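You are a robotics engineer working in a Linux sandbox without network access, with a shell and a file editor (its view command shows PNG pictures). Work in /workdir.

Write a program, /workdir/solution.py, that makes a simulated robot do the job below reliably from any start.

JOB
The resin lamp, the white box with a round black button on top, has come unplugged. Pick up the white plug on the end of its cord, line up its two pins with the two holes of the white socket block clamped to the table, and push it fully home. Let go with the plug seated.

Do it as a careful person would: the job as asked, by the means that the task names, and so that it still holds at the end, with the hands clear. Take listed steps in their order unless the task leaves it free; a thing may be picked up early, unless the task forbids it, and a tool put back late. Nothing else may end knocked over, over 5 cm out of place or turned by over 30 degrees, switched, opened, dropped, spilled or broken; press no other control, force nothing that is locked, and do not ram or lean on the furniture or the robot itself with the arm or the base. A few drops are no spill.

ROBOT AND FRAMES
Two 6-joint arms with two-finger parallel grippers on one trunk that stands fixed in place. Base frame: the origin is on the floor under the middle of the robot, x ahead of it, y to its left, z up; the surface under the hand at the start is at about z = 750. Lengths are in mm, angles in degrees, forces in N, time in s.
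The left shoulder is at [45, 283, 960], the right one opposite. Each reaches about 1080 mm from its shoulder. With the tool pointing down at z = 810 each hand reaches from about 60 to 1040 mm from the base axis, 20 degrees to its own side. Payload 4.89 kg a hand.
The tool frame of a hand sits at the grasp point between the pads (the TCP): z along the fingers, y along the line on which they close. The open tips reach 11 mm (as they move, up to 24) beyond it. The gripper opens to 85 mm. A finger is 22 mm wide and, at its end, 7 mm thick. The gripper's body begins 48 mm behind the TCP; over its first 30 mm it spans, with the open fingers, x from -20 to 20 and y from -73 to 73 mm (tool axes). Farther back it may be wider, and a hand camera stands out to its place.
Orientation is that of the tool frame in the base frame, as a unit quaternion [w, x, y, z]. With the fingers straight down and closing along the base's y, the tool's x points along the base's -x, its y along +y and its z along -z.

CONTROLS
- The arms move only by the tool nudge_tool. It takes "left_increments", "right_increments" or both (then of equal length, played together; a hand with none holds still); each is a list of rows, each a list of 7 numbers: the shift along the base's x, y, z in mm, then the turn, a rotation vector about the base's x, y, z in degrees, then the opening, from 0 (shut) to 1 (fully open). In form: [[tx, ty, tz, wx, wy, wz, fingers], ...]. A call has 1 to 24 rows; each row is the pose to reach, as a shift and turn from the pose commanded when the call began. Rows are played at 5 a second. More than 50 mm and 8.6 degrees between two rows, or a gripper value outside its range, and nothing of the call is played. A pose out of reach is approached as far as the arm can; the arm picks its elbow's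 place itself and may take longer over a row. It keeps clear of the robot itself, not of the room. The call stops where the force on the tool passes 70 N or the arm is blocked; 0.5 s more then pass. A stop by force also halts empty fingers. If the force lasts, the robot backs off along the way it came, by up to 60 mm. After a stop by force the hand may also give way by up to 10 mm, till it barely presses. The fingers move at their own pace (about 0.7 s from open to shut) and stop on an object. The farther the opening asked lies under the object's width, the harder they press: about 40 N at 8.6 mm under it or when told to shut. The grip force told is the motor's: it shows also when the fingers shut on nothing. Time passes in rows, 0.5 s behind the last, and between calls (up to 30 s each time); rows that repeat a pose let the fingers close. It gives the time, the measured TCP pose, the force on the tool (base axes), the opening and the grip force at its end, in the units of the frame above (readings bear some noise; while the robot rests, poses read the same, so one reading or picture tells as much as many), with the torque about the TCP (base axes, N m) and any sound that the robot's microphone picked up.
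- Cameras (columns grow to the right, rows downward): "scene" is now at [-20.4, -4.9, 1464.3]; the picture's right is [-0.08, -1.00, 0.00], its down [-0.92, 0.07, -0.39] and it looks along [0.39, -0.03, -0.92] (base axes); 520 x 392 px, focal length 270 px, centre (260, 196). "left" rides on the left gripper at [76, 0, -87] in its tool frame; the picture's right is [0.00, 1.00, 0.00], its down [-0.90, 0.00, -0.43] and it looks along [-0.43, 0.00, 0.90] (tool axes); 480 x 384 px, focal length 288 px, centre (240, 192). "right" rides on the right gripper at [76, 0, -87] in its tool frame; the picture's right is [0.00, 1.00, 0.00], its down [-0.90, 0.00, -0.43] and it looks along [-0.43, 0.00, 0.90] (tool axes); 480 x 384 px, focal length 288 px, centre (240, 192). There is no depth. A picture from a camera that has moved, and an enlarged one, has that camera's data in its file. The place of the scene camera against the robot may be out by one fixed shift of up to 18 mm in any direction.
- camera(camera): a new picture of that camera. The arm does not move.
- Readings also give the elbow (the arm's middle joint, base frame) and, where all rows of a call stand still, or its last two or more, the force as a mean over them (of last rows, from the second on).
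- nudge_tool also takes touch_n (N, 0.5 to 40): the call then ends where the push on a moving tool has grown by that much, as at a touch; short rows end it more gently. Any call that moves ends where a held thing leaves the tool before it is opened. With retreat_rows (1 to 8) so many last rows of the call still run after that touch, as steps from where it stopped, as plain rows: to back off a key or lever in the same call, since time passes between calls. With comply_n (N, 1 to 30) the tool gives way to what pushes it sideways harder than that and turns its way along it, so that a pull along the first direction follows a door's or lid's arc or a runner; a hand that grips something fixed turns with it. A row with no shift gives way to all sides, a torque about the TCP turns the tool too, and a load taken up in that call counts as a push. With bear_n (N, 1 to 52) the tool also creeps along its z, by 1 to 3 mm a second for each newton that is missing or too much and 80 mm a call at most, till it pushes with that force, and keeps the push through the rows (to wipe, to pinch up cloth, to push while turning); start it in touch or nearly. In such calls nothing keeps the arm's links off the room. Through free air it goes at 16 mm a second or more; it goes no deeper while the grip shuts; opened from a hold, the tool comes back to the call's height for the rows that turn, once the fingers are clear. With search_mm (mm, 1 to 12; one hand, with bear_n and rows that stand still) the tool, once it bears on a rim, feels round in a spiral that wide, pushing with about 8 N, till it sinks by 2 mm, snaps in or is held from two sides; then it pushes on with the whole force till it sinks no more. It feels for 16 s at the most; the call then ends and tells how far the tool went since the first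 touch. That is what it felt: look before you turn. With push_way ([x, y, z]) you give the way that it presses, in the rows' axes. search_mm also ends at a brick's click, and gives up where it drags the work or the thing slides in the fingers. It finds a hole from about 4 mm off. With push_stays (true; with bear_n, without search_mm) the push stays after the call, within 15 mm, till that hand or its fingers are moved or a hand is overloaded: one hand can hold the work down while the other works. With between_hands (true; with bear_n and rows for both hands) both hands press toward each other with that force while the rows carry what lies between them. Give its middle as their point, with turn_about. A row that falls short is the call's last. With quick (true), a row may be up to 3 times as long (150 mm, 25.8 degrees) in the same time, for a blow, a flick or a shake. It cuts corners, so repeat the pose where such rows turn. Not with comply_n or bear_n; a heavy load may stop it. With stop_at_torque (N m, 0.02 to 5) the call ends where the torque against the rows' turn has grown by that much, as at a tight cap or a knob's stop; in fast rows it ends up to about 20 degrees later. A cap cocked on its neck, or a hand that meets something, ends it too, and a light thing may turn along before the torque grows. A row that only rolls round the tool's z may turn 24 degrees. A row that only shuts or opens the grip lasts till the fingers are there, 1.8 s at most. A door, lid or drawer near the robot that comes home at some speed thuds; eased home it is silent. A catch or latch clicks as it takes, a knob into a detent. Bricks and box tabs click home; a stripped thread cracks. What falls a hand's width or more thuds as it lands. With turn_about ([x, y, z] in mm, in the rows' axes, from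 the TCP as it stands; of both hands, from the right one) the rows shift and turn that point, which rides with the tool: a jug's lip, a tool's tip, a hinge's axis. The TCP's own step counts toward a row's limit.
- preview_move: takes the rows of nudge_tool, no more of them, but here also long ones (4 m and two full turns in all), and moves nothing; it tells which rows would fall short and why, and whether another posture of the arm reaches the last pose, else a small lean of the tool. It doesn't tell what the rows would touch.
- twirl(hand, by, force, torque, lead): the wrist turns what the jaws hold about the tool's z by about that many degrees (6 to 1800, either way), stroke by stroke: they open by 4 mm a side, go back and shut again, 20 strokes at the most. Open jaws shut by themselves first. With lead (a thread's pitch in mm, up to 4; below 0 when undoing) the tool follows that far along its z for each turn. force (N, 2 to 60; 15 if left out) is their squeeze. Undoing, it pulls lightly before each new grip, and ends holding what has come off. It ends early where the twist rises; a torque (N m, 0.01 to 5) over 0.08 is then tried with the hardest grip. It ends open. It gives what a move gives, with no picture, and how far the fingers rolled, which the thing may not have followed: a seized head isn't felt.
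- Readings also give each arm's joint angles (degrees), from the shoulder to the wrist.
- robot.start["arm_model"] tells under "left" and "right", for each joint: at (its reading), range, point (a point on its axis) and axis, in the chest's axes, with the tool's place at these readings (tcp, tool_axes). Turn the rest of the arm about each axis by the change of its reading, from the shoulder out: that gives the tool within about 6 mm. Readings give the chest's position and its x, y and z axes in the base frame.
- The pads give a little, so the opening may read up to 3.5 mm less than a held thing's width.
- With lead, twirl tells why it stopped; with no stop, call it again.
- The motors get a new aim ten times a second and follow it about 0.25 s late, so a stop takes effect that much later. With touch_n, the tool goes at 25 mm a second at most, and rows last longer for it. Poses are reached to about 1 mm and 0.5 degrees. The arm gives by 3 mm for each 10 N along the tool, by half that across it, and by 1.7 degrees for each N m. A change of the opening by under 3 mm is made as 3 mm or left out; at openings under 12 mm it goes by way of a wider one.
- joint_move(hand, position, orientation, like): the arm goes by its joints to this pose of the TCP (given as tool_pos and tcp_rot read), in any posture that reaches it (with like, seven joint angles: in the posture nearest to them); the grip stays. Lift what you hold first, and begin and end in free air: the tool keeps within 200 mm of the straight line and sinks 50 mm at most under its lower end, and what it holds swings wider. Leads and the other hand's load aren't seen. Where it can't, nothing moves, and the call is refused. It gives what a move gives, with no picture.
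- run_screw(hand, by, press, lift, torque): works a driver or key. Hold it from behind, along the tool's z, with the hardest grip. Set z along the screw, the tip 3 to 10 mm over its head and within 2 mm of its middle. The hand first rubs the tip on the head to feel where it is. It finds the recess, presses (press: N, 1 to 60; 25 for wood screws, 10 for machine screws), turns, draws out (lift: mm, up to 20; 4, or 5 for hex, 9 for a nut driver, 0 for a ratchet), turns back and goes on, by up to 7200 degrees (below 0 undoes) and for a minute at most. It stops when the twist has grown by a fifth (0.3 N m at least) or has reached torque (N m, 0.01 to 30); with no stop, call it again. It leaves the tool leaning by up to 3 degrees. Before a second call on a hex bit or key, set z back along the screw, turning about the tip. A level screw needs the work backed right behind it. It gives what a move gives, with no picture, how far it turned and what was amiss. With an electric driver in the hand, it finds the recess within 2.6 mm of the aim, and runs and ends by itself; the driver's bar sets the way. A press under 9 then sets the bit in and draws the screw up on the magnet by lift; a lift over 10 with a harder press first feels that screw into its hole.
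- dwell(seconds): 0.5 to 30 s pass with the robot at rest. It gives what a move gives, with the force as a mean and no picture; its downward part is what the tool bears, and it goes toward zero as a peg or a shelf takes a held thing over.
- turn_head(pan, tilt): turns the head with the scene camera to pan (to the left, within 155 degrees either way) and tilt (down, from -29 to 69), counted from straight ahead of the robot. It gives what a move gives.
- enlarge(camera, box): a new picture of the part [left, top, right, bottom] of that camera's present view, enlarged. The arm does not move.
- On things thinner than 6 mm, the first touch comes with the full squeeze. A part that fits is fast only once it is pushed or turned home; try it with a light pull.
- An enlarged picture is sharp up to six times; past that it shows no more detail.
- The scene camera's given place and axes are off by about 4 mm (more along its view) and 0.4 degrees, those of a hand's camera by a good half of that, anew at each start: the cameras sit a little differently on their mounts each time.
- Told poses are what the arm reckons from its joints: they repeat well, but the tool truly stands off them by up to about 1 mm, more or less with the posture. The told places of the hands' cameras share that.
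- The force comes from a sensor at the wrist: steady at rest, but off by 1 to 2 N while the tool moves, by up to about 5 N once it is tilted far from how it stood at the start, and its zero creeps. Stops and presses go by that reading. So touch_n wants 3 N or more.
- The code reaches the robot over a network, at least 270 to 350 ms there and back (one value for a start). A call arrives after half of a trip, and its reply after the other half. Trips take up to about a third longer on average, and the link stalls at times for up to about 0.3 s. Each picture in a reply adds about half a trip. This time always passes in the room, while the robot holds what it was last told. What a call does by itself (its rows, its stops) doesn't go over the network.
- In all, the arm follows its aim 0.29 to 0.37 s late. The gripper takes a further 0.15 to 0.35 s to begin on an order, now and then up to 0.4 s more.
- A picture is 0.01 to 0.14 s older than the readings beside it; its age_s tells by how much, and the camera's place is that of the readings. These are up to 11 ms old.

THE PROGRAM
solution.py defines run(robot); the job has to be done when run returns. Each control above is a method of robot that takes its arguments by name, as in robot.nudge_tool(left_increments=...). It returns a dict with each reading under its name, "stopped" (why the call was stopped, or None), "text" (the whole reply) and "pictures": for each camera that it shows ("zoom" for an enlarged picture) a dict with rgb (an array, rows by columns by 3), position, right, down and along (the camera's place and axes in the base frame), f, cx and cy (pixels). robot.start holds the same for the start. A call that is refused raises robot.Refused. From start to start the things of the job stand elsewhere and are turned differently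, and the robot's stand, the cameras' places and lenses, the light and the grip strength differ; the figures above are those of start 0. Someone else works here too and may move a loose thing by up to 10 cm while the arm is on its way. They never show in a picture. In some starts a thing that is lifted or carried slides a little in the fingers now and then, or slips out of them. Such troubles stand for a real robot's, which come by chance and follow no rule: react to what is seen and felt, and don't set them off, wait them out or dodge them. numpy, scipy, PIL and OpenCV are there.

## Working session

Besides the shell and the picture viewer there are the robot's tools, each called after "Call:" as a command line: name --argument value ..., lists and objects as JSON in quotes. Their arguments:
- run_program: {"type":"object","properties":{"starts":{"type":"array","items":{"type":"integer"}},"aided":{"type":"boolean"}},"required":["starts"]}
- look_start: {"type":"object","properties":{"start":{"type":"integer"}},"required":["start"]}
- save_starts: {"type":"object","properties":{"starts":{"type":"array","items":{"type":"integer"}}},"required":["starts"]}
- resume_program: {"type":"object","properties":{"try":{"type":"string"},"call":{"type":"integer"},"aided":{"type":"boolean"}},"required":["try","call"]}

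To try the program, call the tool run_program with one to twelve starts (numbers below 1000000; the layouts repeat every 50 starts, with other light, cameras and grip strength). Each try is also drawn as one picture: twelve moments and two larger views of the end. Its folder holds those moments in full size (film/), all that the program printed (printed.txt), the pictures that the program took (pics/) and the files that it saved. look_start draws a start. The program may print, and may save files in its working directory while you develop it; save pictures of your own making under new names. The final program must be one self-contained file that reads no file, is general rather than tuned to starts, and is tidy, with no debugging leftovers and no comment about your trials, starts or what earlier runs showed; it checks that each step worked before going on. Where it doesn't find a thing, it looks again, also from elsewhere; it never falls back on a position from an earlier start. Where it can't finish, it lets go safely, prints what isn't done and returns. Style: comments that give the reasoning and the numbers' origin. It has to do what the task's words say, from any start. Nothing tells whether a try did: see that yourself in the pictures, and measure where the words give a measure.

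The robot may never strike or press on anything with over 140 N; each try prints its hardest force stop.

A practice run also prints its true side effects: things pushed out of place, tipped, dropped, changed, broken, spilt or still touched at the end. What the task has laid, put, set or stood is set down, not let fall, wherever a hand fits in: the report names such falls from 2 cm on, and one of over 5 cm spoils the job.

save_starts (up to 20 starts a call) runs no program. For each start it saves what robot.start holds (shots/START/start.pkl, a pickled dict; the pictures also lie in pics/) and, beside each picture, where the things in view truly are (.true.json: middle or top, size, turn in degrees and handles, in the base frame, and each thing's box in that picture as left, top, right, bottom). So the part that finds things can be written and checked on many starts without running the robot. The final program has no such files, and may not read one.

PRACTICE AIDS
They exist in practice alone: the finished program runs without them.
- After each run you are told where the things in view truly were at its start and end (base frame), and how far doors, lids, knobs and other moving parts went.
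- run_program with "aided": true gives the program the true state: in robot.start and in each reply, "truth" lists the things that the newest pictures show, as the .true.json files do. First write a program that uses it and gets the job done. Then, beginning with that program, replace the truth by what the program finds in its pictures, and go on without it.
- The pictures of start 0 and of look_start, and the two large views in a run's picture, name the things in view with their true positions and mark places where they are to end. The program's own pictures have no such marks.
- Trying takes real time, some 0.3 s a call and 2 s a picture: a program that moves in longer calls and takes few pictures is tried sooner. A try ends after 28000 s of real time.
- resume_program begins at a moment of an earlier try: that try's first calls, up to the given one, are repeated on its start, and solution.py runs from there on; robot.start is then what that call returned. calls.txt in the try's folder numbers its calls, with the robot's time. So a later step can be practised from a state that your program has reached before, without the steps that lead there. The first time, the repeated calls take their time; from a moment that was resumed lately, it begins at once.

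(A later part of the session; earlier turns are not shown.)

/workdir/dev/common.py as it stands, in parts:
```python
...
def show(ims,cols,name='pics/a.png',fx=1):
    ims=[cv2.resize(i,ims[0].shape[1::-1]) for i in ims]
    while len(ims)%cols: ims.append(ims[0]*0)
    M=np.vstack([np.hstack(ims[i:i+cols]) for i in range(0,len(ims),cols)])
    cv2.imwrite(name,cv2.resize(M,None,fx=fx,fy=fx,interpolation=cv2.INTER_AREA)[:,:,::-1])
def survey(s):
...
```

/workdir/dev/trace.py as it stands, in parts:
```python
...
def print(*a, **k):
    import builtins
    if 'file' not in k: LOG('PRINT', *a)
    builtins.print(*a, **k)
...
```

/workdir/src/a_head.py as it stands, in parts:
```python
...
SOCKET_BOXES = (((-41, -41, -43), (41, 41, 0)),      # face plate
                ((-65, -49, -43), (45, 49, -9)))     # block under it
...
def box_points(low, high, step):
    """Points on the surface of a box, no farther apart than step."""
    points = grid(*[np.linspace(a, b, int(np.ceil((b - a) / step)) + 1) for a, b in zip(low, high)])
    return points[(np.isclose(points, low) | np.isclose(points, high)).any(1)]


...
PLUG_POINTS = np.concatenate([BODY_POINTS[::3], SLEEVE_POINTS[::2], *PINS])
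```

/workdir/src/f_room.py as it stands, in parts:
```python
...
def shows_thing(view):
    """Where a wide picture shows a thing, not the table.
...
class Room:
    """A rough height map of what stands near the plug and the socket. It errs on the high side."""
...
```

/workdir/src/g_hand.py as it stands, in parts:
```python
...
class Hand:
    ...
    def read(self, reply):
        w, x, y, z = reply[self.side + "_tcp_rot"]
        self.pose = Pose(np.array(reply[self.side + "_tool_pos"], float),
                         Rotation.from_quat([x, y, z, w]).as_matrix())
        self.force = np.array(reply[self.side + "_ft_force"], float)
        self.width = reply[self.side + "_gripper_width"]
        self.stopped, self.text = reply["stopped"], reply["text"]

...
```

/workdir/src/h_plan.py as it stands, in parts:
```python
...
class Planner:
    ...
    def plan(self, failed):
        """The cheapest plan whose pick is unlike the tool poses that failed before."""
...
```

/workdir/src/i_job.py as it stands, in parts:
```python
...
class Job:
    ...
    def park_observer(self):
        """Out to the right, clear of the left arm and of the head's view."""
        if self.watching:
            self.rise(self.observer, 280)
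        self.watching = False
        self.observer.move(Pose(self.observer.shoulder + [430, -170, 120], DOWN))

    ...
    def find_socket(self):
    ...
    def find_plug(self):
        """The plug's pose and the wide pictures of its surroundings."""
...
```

```bash
cd /workdir && cat runs/010_start1/trace.txt | cut -c1-260; echo; cat runs/010_start10/trace.txt | cut -c1-260
```

```text
  22.2 socket True [304.4  60.3 790.7] hd0.3 z[ 0. -0.] mount [ 0.3 -0.9 -3.3  0.   0.1  0.1]
  49.7 find_plug [402.4  20.3 775.7] [392.9  21.  778.4] hd-157.2 z[ 1.7 -2.5] 0.8
  49.7 plan caught True 36 bulge 10 w 36.0 58.0 cost 7.0 0.0 tool [ 0.   7.  17.2] pick [  2.5   1.7 -67.2] place [   0.     0.  -179.7] cord 0 True
  58.8   fit plug_outlines 0.96 [0.3 0.3 0.9] 
  62.8   #34 l 7 {'touch_n': 6} [396.1, 14.2, 796.2] F [0.1, 0.6, 0.0] T [-0.11, 0.03, 0.0] w 58.3 0.1  
  65.1   #35 l 1 {} [396.0, 14.2, 796.3] F [-0.1, 0.3, 0.3] T [-0.07, 0.01, 0.0] w 36.0 38.0  
  65.1 grip 0.95 slid [ 0.1  0.5 -0.4] [-0.1  0.7  0.2] tips [ 87.8 -38.3 -42.5] tilt [ 0.9 -2.9] hd -157.2 
  68.8   #37 l 5 {'touch_n': 14} [380.8, 22.4, 844.3] F [0.0, -2.5, -6.9] T [-0.43, 0.01, 0.05] w 36.0 37.9  
  68.8 grip 0.96 slid [ 0.9  0.8 -0.4] [3.1 0.2 0.1] tips [ 72.6 -32.9   5.3] tilt [-0.1  0.9] hd -157.2 
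  73.7   #39 l 17 {'touch_n': 14} [322.7, 59.6, 846.2] F [-0.9, -0.4, -4.3] T [-0.03, 0.29, -0.03] w 36.0 37.5  
  73.7 grip 0.94 slid [ 0.2  1.7 -0.8] [1.7 0.5 0.7] tips [25.6 -0.8  6.9] tilt [-1.7  0.4] hd 90.7 
  80.4   fit socket_outlines 1.0 [0. 0. 0.] [ 0.3 -2.4 -1.9  0.1  0.1  0.1]
  80.4 grip 0.92 slid [ 0.2  1.9 -1.5] [4.  0.3 0.6] tips [24.1 -0.8  6.2] tilt [0.6 0.2] hd 90.6 side
  83.5   #45 l 3 {'touch_n': 14} [299.3, 60.2, 844.2] F [1.0, 0.2, -1.1] T [-0.03, 0.11, 0.01] w 36.0 37.7  
  83.5   fit socket_outlines 0.89 [-0. -0. -0.] [ 0.3 -2.1 -1.9  0.1  0.1  0.1]
  83.5 grip 0.89 slid [ 0.4  2.  -2.2] [8.3 0.4 0.7] tips [-1.1  0.   3.6] tilt [4.3 0.4] hd 90.3 side
  85.9   #48 l 2 {'touch_n': 14} [296.4, 59.8, 843.4] F [1.2, -0.5, -2.3] T [0.04, 0.18, 0.0] w 36.0 37.2  
  85.9   fit socket_outlines 0.92 [ 0. -0. -0.] [ 0.3 -1.9 -1.9  0.2  0.1  0.1]
  85.9 grip 0.92 slid [-0.1  2.1 -2. ] [8.7 0.2 0.6] tips [-0.6 -0.4  3.4] tilt [ 0.5 -0.3] hd 90.3 side
  89.3   #51 l 10 {'touch_n': 7} [296.3, 59.4, 834.8] F [0.7, 0.1, 0.1] T [-0.04, 0.01, 0.05] w 36.0 37.5 stopped in row 8 (left hand): the force on the tool changed by as much as was asked; the c 
  89.3   move fell short left [7.4 0.2]
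  89.3   fit socket_outlines 0.84 [-0. -0. -0.] [ 0.2 -1.9 -1.8  0.2  0.1  0.1]
  89.3 grip 0.82 slid [-0.1  1.9 -2. ] [8.2 0.8 0.3] tips [-0.2 -1.1 -5.1] tilt [-0.2  0.4] hd 90.0 side
  92.9   #54 l 8 {'bear_n': 40, 'push_way': [0, 0, -1]} [296.4, 59.5, 820.7] F [-4.1, 7.0, 38.1] T [0.06, 0.13, 0.06] w 36.0 37.3  ['heard: snap']
  97.2   move fell short left [13.7  0.6]
  97.2   fit socket_outlines 0.56 [ 0. -0.  0.] [ 0.2 -1.8 -1.2  0.2  0.1  0.1]
  97.2 seen_gap -0.23
  97.2 PRINT The plug is home.
 103.2 cpu 4

  21.7 socket True [305.4  60.2 792.3] hd-0.1 z[-0.  0.] mount [-1.8  1.3 -0.3 -0.  -0.   0.1]
  49.2 find_plug [538.4  41.2 777.3] [533.2  41.9 780.3] hd-164.7 z[ 0.4 -0.2] 0.92
  49.2 plan caught False 306 bulge -117 w 36.0 58.0 cost 0.0 7.5 tool [ 0.   0.  17.2] pick [  0.2   0.4 -74.7] place [-0.  -0.  -0.1] cord 180 True
  59.0   #32 l 5 {} [533.6, 41.8, 864.8] F [-0.1, -0.2, -0.3] T [0.02, 0.01, 0.0] w 58.4 0.0 stopped in row 5 (left hand): the force on the tool passed its limit at 70 N (the readings ['stops so far: 1, the hardest at 70 N']
  59.0   move fell short left [7.3 0.2]
  59.0 PRINT Starting over: the hand did not get over the plug.
  60.5   #33 l 1 {} [530.8, 41.0, 863.7] F [-8.4, -1.9, -2.3] T [0.01, -0.06, -0.01] w 69.2 0.1  ['stops so far: 1, the hardest at 70 N']
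  62.2   #34 l 4 {} [534.3, 41.2, 910.3] F [-0.5, 0.2, -1.0] T [-0.03, -0.06, -0.02] w 70.4 0.0  ['stops so far: 1, the hardest at 70 N']
  63.7   #35 l 3 {} [534.1, 41.2, 954.8] F [-0.2, -0.4, -0.4] T [0.04, -0.03, 0.0] w 70.4 0.0  ['stops so far: 1, the hardest at 70 N']
  65.0   #36 r 2 {} [475.9, -453.4, 1079.8] F [-0.3, -0.3, 0.0] T [0.03, -0.04, 0.01] w 85.3 0.0  ['stops so far: 1, the hardest at 70 N']
  68.7   #37 l 14 {} [445.2, 20.0, 1091.9] F [-0.4, 0.3, -1.9] T [-0.04, -0.11, -0.02] w 85.3 0.0  ['stops so far: 1, the hardest at 70 N']
  73.7   #39 l 18 {} [538.5, 41.5, 955.5] F [-0.3, -0.2, -0.7] T [0.01, -0.02, 0.0] w 85.3 0.0  ['stops so far: 1, the hardest at 70 N']
  78.2   #42 l 13 {} [538.6, 41.3, 954.6] F [-0.4, 0.1, -0.5] T [-0.04, -0.05, 0.0] w 85.3 0.1  ['stops so far: 1, the hardest at 70 N']
  82.8   #45 l 14 {} [538.9, 40.9, 955.6] F [-0.2, 0.0, -0.6] T [-0.01, -0.01, 0.0] w 85.3 0.0  ['stops so far: 1, the hardest at 70 N']
  87.5   #48 l 14 {} [538.0, 41.3, 954.5] F [-0.1, -0.1, -0.4] T [0.0, -0.02, -0.01] w 85.3 0.0  ['stops so far: 1, the hardest at 70 N']
  87.5 find_plug [538.4  41.2 777.3] [533.3  41.7 780.2] hd-164.7 z[ 0.2 -0.3] 0.97
  87.5 plan caught False 306 bulge -117 w 36.0 58.0 cost 4.0 6.5 tool [ 0.  -5.9 16.2] pick [-19.   -5.1 -74.7] place [ -0.  -20.   -0.1] cord 180 True
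  95.2   #51 l 16 {} [526.5, 66.6, 954.8] F [-1.7, 0.1, -0.3] T [-0.01, -0.19, 0.07] w 58.4 0.0  ['stops so far: 1, the hardest at 70 N']
  97.3   #52 l 6 {} [526.6, 66.6, 853.4] F [-1.4, 0.2, -0.2] T [-0.03, -0.14, 0.05] w 58.4 0.1  ['stops so far: 1, the hardest at 70 N']
  97.3   fit plug_outlines 0.92 [-0.3  0.8  0.2] 
 100.1   #54 l 7 {'touch_n': 6} [528.7, 60.5, 830.9] F [-0.9, 2.7, -1.9] T [-0.19, -0.1, 0.14] w 58.4 0.9 stopped in row 4 (left hand): the force on the tool changed by as much as was asked; the c ['stops so far: 1, the hardest at 70 N']
 100.1   move fell short left [36.6  0.9]
 100.1 PRINT Starting over: the fingers met something on the way to the plug.
 101.5   #55 l 1 {} [528.8, 59.3, 830.9] F [-1.6, 0.5, -0.8] T [-0.1, -0.19, 0.05] w 70.4 0.1  ['stops so far: 1, the hardest at 70 N']
 103.4   #56 l 5 {} [523.9, 74.0, 873.7] F [-1.7, 0.3, -1.5] T [-0.1, -0.2, 0.04] w 70.4 0.1  ['stops so far: 1, the hardest at 70 N']
 105.1   #57 l 4 {} [523.6, 74.1, 955.2] F [-1.6, 0.4, -1.2] T [-0.1, -0.19, 0.03] w 70.4 0.0  ['stops so far: 1, the hardest at 70 N']
 106.4   #58 r 2 {} [474.7, -453.5, 1080.2] F [0.2, -0.2, -0.2] T [0.03, 0.02, 0.01] w 85.3 0.1  ['stops so far: 1, the hardest at 70 N']
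 110.1   #59 l 14 {} [445.3, 20.6, 1091.7] F [-0.1, 0.6, -1.2] T [-0.07, -0.03, -0.01] w 85.3 0.0  ['stops so far: 1, the hardest at 70 N']
 115.2   #61 l 18 {} [538.7, 41.2, 955.2] F [0.3, 0.0, -0.7] T [-0.03, 0.05, 0.01] w 85.3 0.1  ['stops so far: 1, the hardest at 70 N']
 119.8   #64 l 14 {} [538.6, 41.1, 955.6] F [0.1, 0.1, -0.6] T [-0.05, 0.03, 0.0] w 85.3 0.0  ['stops so far: 1, the hardest at 70 N']
 124.6   #67 l 14 {} [538.6, 40.9, 954.9] F [0.0, 0.4, -1.2] T [-0.07, 0.01, 0.0] w 85.3 0.1  ['stops so far: 1, the hardest at 70 N']
 129.2   #70 l 14 {} [538.5, 41.1, 955.0] F [-0.1, 0.3, -0.9] T [-0.06, -0.01, 0.0] w 85.3 0.1  ['stops so far: 1, the hardest at 70 N']
 129.2 find_plug [538.4  41.2 777.3] [533.2  41.8 780.3] hd-164.7 z[ 0.  -0.4] 0.98
 129.2 plan caught False 306 bulge -117 w 36.0 58.0 cost 4.0 8.8 tool [ 0.   5.9 16.2] pick [ 19.7   5.3 -74.7] place [ 0.  20.  -0.1] cord 180 True
 137.6   #73 l 16 {} [539.8, 15.8, 955.0] F [1.5, -0.3, -0.3] T [0.01, 0.18, 0.07] w 58.4 0.0  ['stops so far: 1, the hardest at 70 N']
 139.7   #74 l 6 {} [539.9, 16.0, 852.1] F [2.1, -0.2, 0.0] T [-0.01, 0.26, 0.11] w 58.4 0.0  ['stops so far: 1, the hardest at 70 N']
 139.7   fit plug_outlines 0.98 [-0.1  0.1  0.5] 
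 143.5   #76 l 7 {'touch_n': 6} [534.7, 32.6, 804.1] F [2.0, -1.1, -1.6] T [0.0, 0.28, 0.01] w 58.4 0.0 stopped in row 7 (left hand): the force on the tool changed by as much as was asked; the c ['stops so far: 1, the hardest at 70 N']
 143.5   move fell short left [8.  0.1]
 143.5 PRINT Starting over: the fingers met something on the way to the plug.
 145.0   #77 l 1 {} [534.4, 32.3, 804.2] F [0.3, -1.7, -1.0] T [-0.01, 0.24, 0.05] w 70.0 0.0  ['stops so far: 1, the hardest at 70 N']
 146.9   #78 l 5 {} [539.3, 17.2, 846.2] F [1.7, -0.1, -0.6] T [0.0, 0.22, 0.08] w 70.4 0.2  ['stops so far: 1, the hardest at 70 N']
 148.6   #79 l 4 {} [539.2, 17.6, 955.3] F [2.3, -0.3, -0.2] T [0.0, 0.29, 0.11] w 70.4 0.1  ['stops so far: 1, the hardest at 70 N']
 149.9   #80 r 2 {} [474.8, -453.5, 1080.2] F [0.3, 0.1, 0.1] T [-0.03, 0.04, 0.01] w 85.3 0.1  ['stops so far: 1, the hardest at 70 N']
 153.8   #81 l 15 {} [444.9, 19.8, 1091.7] F [-0.1, 0.3, -1.5] T [-0.05, -0.05, 0.0] w 85.3 0.1  ['stops so far: 1, the hardest at 70 N']
 158.8   #83 l 18 {} [538.5, 41.1, 955.0] F [-0.1, -0.2, -0.6] T [0.0, -0.01, 0.01] w 85.3 0.0  ['stops so far: 1, the hardest at 70 N']
 163.5   #86 l 14 {} [538.4, 40.9, 955.3] F [-0.4, 0.0, -0.4] T [-0.02, -0.07, 0.0] w 85.3 0.0  ['stops so far: 1, the hardest at 70 N']
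 168.2   #89 l 14 {} [538.9, 41.3, 954.8] F [0.0, 0.1, -0.9] T [-0.03, 0.0, -0.01] w 85.3 0.1  ['stops so far: 1, the hardest at 70 N']
 172.9   #92 l 14 {} [538.3, 41.0, 955.1] F [-0.1, 0.0, -0.7] T [0.0, -0.03, 0.0] w 85.3 0.0  ['stops so far: 1, the hardest at 70 N']
 172.9 find_plug [538.4  41.2 777.3] [533.2  41.6 780.2] hd-164.6 z[-0.4 -0.4] 0.87
 172.9 plan caught False 312 bulge -117 w 36.0 58.0 cost 10.0 15.1 tool [-5.9  0.  16.2] pick [ -4.9  18.9 -74.6] place [-20.    0.   -0.1] cord 180 True
 181.2   #95 l 16 {} [558.2, 48.4, 955.4] F [0.3, -0.4, 0.1] T [0.02, 0.02, -0.05] w 58.4 0.1  ['stops so far: 1, the hardest at 70 N']
 183.0   #96 l 6 {} [563.5, 49.3, 891.4] F [-2.4, -0.4, 4.1] T [0.06, -0.03, -0.06] w 60.8 0.0 stopped in row 6 (left hand): the force on the tool passed its limit at 70 N (the readings ['stops so far: 2, the hardest at 70 N']
 183.0   move fell short left [38.8  1.8]
 183.0 PRINT Starting over: the hand did not get over the plug.
 184.5   #97 l 3 {} [564.1, 49.8, 954.7] F [0.6, -0.1, 0.2] T [-0.01, 0.07, -0.05] w 58.4 0.0  ['stops so far: 2, the hardest at 70 N']
 185.8   #98 r 2 {} [475.0, -452.4, 1080.0] F [0.5, -0.3, 0.2] T [0.04, 0.07, 0.02] w 85.3 0.0  ['stops so far: 2, the hardest at 70 N']
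 189.9   #99 l 16 {} [445.4, 19.8, 1092.0] F [-0.3, 0.5, -0.9] T [-0.06, -0.05, 0.0] w 85.3 0.1  ['stops so far: 2, the hardest at 70 N']
 194.9   #101 l 18 {} [538.2, 41.4, 955.1] F [0.0, -0.6, -0.7] T [0.07, 0.02, 0.0] w 85.3 0.0  ['stops so far: 2, the hardest at 70 N']
 199.6   #104 l 14 {} [538.8, 41.4, 954.9] F [0.0, -0.3, -0.7] T [0.03, 0.0, 0.0] w 85.3 0.0  ['stops so far: 2, the hardest at 70 N']
 204.3   #107 l 14 {} [538.3, 41.1, 955.3] F [0.1, 0.1, -1.0] T [-0.03, 0.02, 0.0] w 85.3 0.0  ['stops so far: 2, the hardest at 70 N']
 209.0   #110 l 14 {} [538.4, 40.6, 954.7] F [-0.1, -0.3, -0.4] T [0.03, 0.01, 0.0] w 85.3 0.1  ['stops so far: 2, the hardest at 70 N']
 209.0 find_plug [538.4  41.2 777.3] [533.4  41.6 780.6] hd-164.7 z[ 0.1 -0.3] 0.96
 209.0 plan caught False 306 bulge -117 w 10.8 32.8 cost 45.0 1.5 tool [  0.  -33.   21.4] pick [  0.3   0.1 -74.7] place [-0.  -0.  -0.1] cord 180 True
 216.4   #113 l 13 {} [525.0, 73.4, 954.7] F [0.2, -0.1, 0.1] T [0.0, 0.03, 0.0] w 33.2 0.0  ['stops so far: 2, the hardest at 70 N']
 218.3   #114 l 5 {} [524.9, 73.2, 862.4] F [-0.3, -0.2, -0.3] T [0.02, -0.02, 0.0] w 33.2 0.0  ['stops so far: 2, the hardest at 70 N']
 218.3   fit plug_outlines 0.93 [-0.3  0.6  0.3] 
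 222.3   #116 l 8 {'touch_n': 6} [524.3, 74.0, 802.6] F [0.2, 0.3, -0.5] T [-0.04, 0.04, 0.0] w 33.2 0.2  ['stops so far: 2, the hardest at 70 N']
 224.0   #117 l 1 {} [524.4, 74.1, 802.8] F [0.8, 0.4, 0.2] T [-0.01, 0.07, 0.0] w 4.3 45.5  ['stops so far: 2, the hardest at 70 N']
 224.0 PRINT Starting over: the fingers did not close on the plug.
 225.5   #118 l 1 {} [524.4, 74.1, 802.8] F [0.4, 0.0, -0.8] T [0.01, 0.06, 0.01] w 16.4 0.2  ['stops so far: 2, the hardest at 70 N']
 227.4   #119 l 5 {} [523.9, 74.2, 847.1] F [-0.2, -0.1, -0.8] T [0.0, -0.02, -0.02] w 16.4 0.1  ['stops so far: 2, the hardest at 70 N']
 229.1   #120 l 4 {} [523.6, 74.2, 955.6] F [0.2, -0.1, -0.7] T [0.0, 0.04, -0.02] w 16.4 0.0  ['stops so far: 2, the hardest at 70 N']
 230.4   #121 r 2 {} [475.0, -452.4, 1080.0] F [0.0, 0.2, -0.1] T [-0.04, -0.01, 0.03] w 85.3 0.0  ['stops so far: 2, the hardest at 70 N']
 233.9   #122 l 13 {} [445.6, 19.7, 1092.0] F [-0.6, 0.2, -1.2] T [-0.02, -0.13, -0.01] w 85.3 0.0  ['stops so far: 2, the hardest at 70 N']
 238.9   #124 l 18 {} [538.6, 41.2, 954.8] F [0.1, -0.4, -0.1] T [0.04, 0.02, -0.01] w 85.3 0.0  ['stops so far: 2, the hardest at 70 N']
 243.6   #127 l 14 {} [538.5, 41.1, 955.2] F [-0.1, -0.5, -0.2] T [0.06, 0.0, -0.01] w 85.3 0.1  ['stops so far: 2, the hardest at 70 N']
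 248.3   #130 l 14 {} [538.1, 40.8, 955.2] F [-0.2, -0.2, -0.5] T [0.01, -0.03, 0.01] w 85.3 0.1  ['stops so far: 2, the hardest at 70 N']
 253.0   #133 l 14 {} [538.7, 41.4, 955.0] F [-0.2, 0.0, -0.1] T [-0.01, -0.03, 0.01] w 85.3 0.2  ['stops so far: 2, the hardest at 70 N']
 253.0 find_plug [538.4  41.2 777.3] [535.7  42.7 780.6] hd-162.0 z[-0.   0.4] 0.91
 253.0 plan caught False 312 bulge -114 w 36.0 58.0 cost 0.0 0.0 tool [ 0.   0.  17.2] pick [ -0.4  -0.  -72. ] place [-0.  -0.  -0.1] cord 180 True
 260.8   #136 l 13 {} [535.6, 43.3, 954.9] F [0.1, 0.1, -0.4] T [-0.03, 0.02, -0.02] w 58.4 0.0  ['stops so far: 2, the hardest at 70 N']
 262.6   #137 l 5 {} [535.2, 43.4, 865.1] F [-2.0, 0.6, 1.1] T [0.0, -0.12, 0.04] w 58.0 0.2 stopped in row 5 (left hand): the force on the tool passed its limit at 70 N (the readings ['stops so far: 3, the hardest at 70 N']
 262.6   move fell short left [7.4 0.5]
 262.6 PRINT Starting over: the hand did not get over the plug.
 264.1   #138 l 1 {} [531.2, 42.5, 863.5] F [-11.5, -0.4, -3.1] T [-0.05, -0.11, 0.09] w 68.7 0.1  ['stops so far: 3, the hardest at 70 N']
 265.8   #139 l 4 {} [535.6, 43.4, 910.4] F [-0.4, -0.1, -0.6] T [0.01, -0.05, -0.02] w 70.0 0.0  ['stops so far: 3, the hardest at 70 N']
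 267.4   #140 l 3 {} [534.9, 44.0, 955.1] F [0.0, 0.3, -0.4] T [-0.04, 0.0, -0.02] w 70.0 0.1  ['stops so far: 3, the hardest at 70 N']
 268.6   #141 r 2 {} [475.1, -452.6, 1079.8] F [0.4, -0.2, 0.2] T [0.02, 0.06, 0.02] w 85.3 0.0  ['stops so far: 3, the hardest at 70 N']
 268.6 PRINT The plug is not in the socket: all attempts are used up.
 268.6 cpu 22
```

View /workdir/runs/010_start10/film.png

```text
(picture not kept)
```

```bash
cd /workdir && cat > dev/replay.py <<'EOF'
"""Replays a recorded try through the current source until the calls differ; keeps the objects in G."""
exec(open('dev/common.py').read())
class End(BaseException): pass
class Fake:
    class Refused(Exception): pass
    def __init__(s,folder,stop=10**6):
        s.L=pickle.load(open(folder+'/replies.pkl','rb')); s.i=0; s.stop=stop; s.start=s.load(s.L[0][2])
    def load(s,r):
        r=dict(r)
        if 'pictures' in r: r['pictures']={k:{**v,'rgb':cv2.imdecode(v['rgb'],1)} for k,v in r['pictures'].items()}
        return r
    def __getattr__(s,name):
        def call(**kw):
            s.i+=1
            if s.i>=len(s.L) or s.i>s.stop or s.L[s.i][0]!=name: raise End()
            return s.load(s.L[s.i][2])
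        return call
def surveyed(folder):
    """(job, plug, wide views) after the first survey"""
    j=Job(Fake(folder)); j.park_observer(); j.find_socket(); plug,views=j.find_plug(); return j,plug,views
def room_picture(room,S,pose):
    h=cv2.applyColorMap(np.clip((room.heights-750)/150*255,0,255).astype(np.uint8),cv2.COLORMAP_JET)[:,:,::-1].copy()
    h=cv2.resize(h,None,fx=3,fy=3,interpolation=cv2.INTER_NEAREST); h=np.pad(h,((0,480),(0,480),(0,0)))[:480,:480].copy()
    for P in (pose(PLUG_POINTS),S(box_points(*SOCKET_BOXES[1],8)),S(box_points((30,-335,0),(170,-165,0.1),200))):
        c=((P[:,:2]-room.low)/4*3).round().astype(np.int32)[:,::-1].copy(); cv2.polylines(h,[cv2.convexHull(c)],True,(255,255,255))
    return h
EOF
cat > dev/t_room.py <<'EOF'
exec(open('dev/replay.py').read())
j,plug,views=surveyed(sys.argv[1])
ims=[]
for v in views[:5]: ims.append(v.rgb)
for v in views[:3]:
    th=shows_thing(v)>.5; im=v.rgb.copy(); im[th]=im[th]*.5+[0,0,127]; ims.append(im)
ims.append(room_picture(Room(views,j.socket,plug),j.socket,plug))
show(ims,3,fx=.95)
EOF
python dev/t_room.py runs/010_start10
```

```text
(no output)
```

View /workdir/pics/a.png

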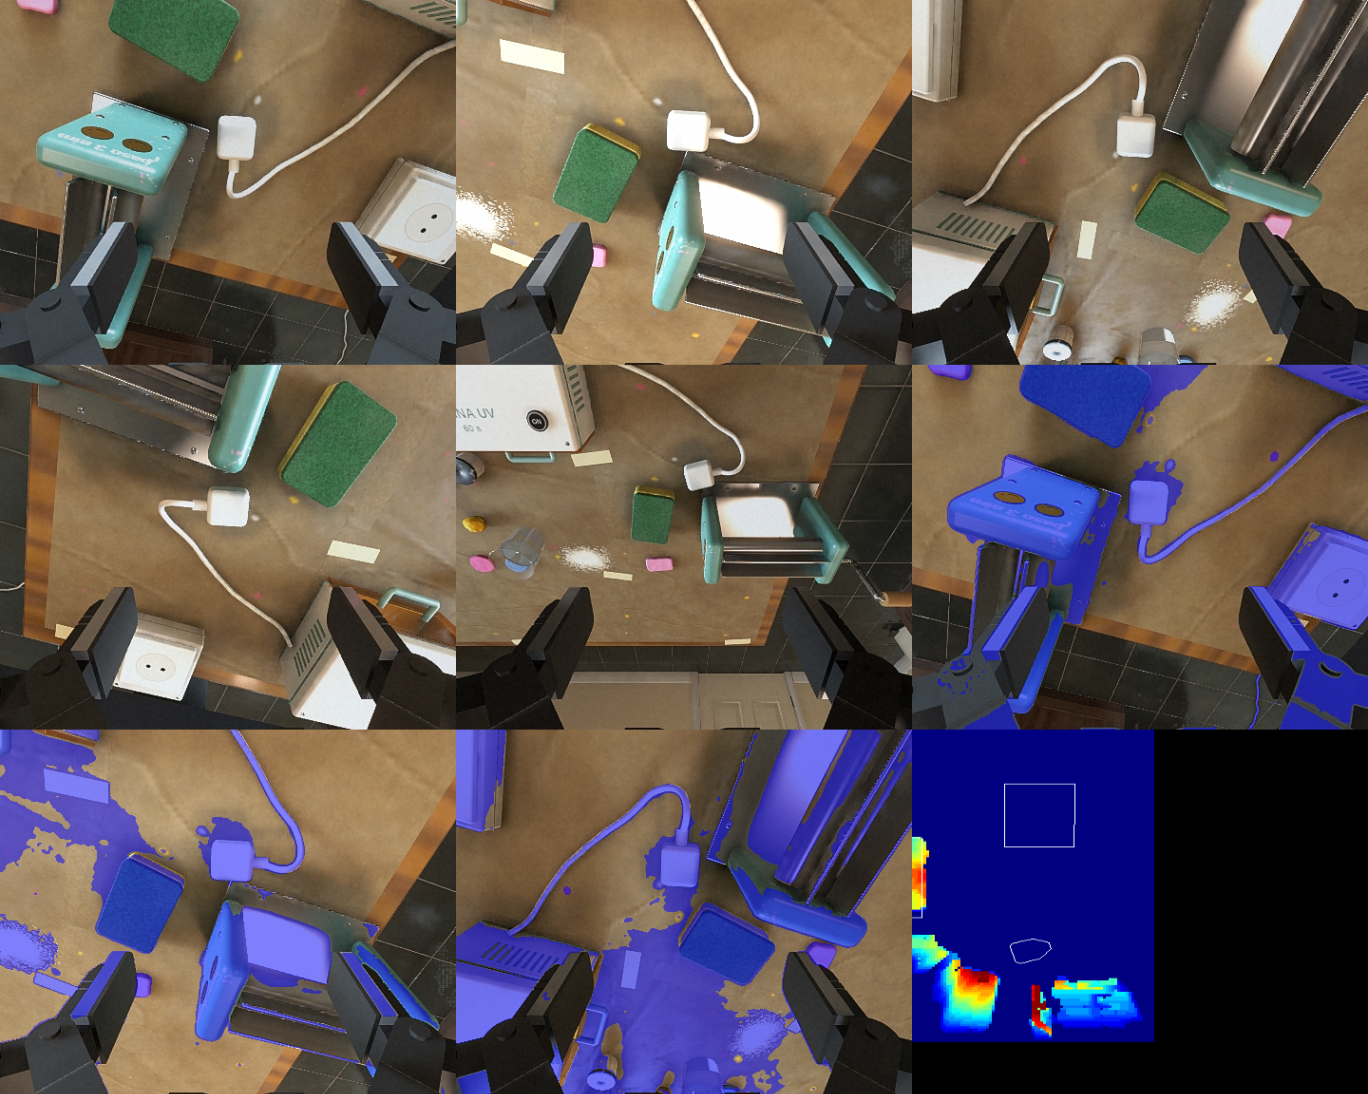

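```bash
cd /workdir && cat > dev/t_dsm.py <<'EOF'
exec(open('dev/replay.py').read())
def dsm(views,centre,table_z,reach=150,step=2.0,thr=0.55):
    levels=table_z+np.arange(0,156,4.0)
    scores=[]
    for z in levels:
        pats=[]
        for v in views:
            img,shown,pts=v.plan(v.log,np.array([*centre[:2],z]),reach,step)
            d=img-cv2.GaussianBlur(img,(0,0),1.6)
            e=cv2.blur((d*d).sum(2),(5,5))
            ok=cv2.erode(shown.astype(np.uint8),np.ones((7,7),np.uint8))
            pats.append((d,np.sqrt(e+(0.5*v.grain)**2+0.01**2),ok))
        tot=0;n=0
        for a,b in itertools.combinations(pats,2):
            ok=a[2]&b[2]
            tot=tot+ok*cv2.blur((a[0]*b[0]).sum(2),(5,5))/(a[1]*b[1]); n=n+ok
        scores.append(tot/np.maximum(n,4))
    scores=np.array(scores)
    best=scores.max(0); H=np.where(best>thr,levels[scores.argmax(0)],np.nan)
    return H,best
def pic(H):
    h=cv2.applyColorMap(np.clip((np.nan_to_num(H)-750)/150*255,0,255).astype(np.uint8),cv2.COLORMAP_JET)[:,:,::-1].copy(); h[np.isnan(H)]=0
    return cv2.resize(h,None,fx=3,fy=3,interpolation=cv2.INTER_NEAREST)
ims=[]
j,plug,views=surveyed('runs/010_start10')
sets=[(views[:5],plug.p)]
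for s in (24,5):
    L,T,zz,full,S=survey(s); sets.append((full[:4],np.array(T['resin lamp plug']['centre'])))
for vs,p in sets:
    t0=time.time(); H,b=dsm(vs,p,750); print(time.time()-t0); ims.append(pic(H))
for vs,p in sets: ims.append(vs[-1].plan(vs[-1].rgb,np.array([p[0],p[1],780]),150,2/3)[0])
show(ims,3,fx=.9)
EOF
python dev/t_dsm.py
```

```text
0.497239351272583
0.36252856254577637
0.3529665470123291
```

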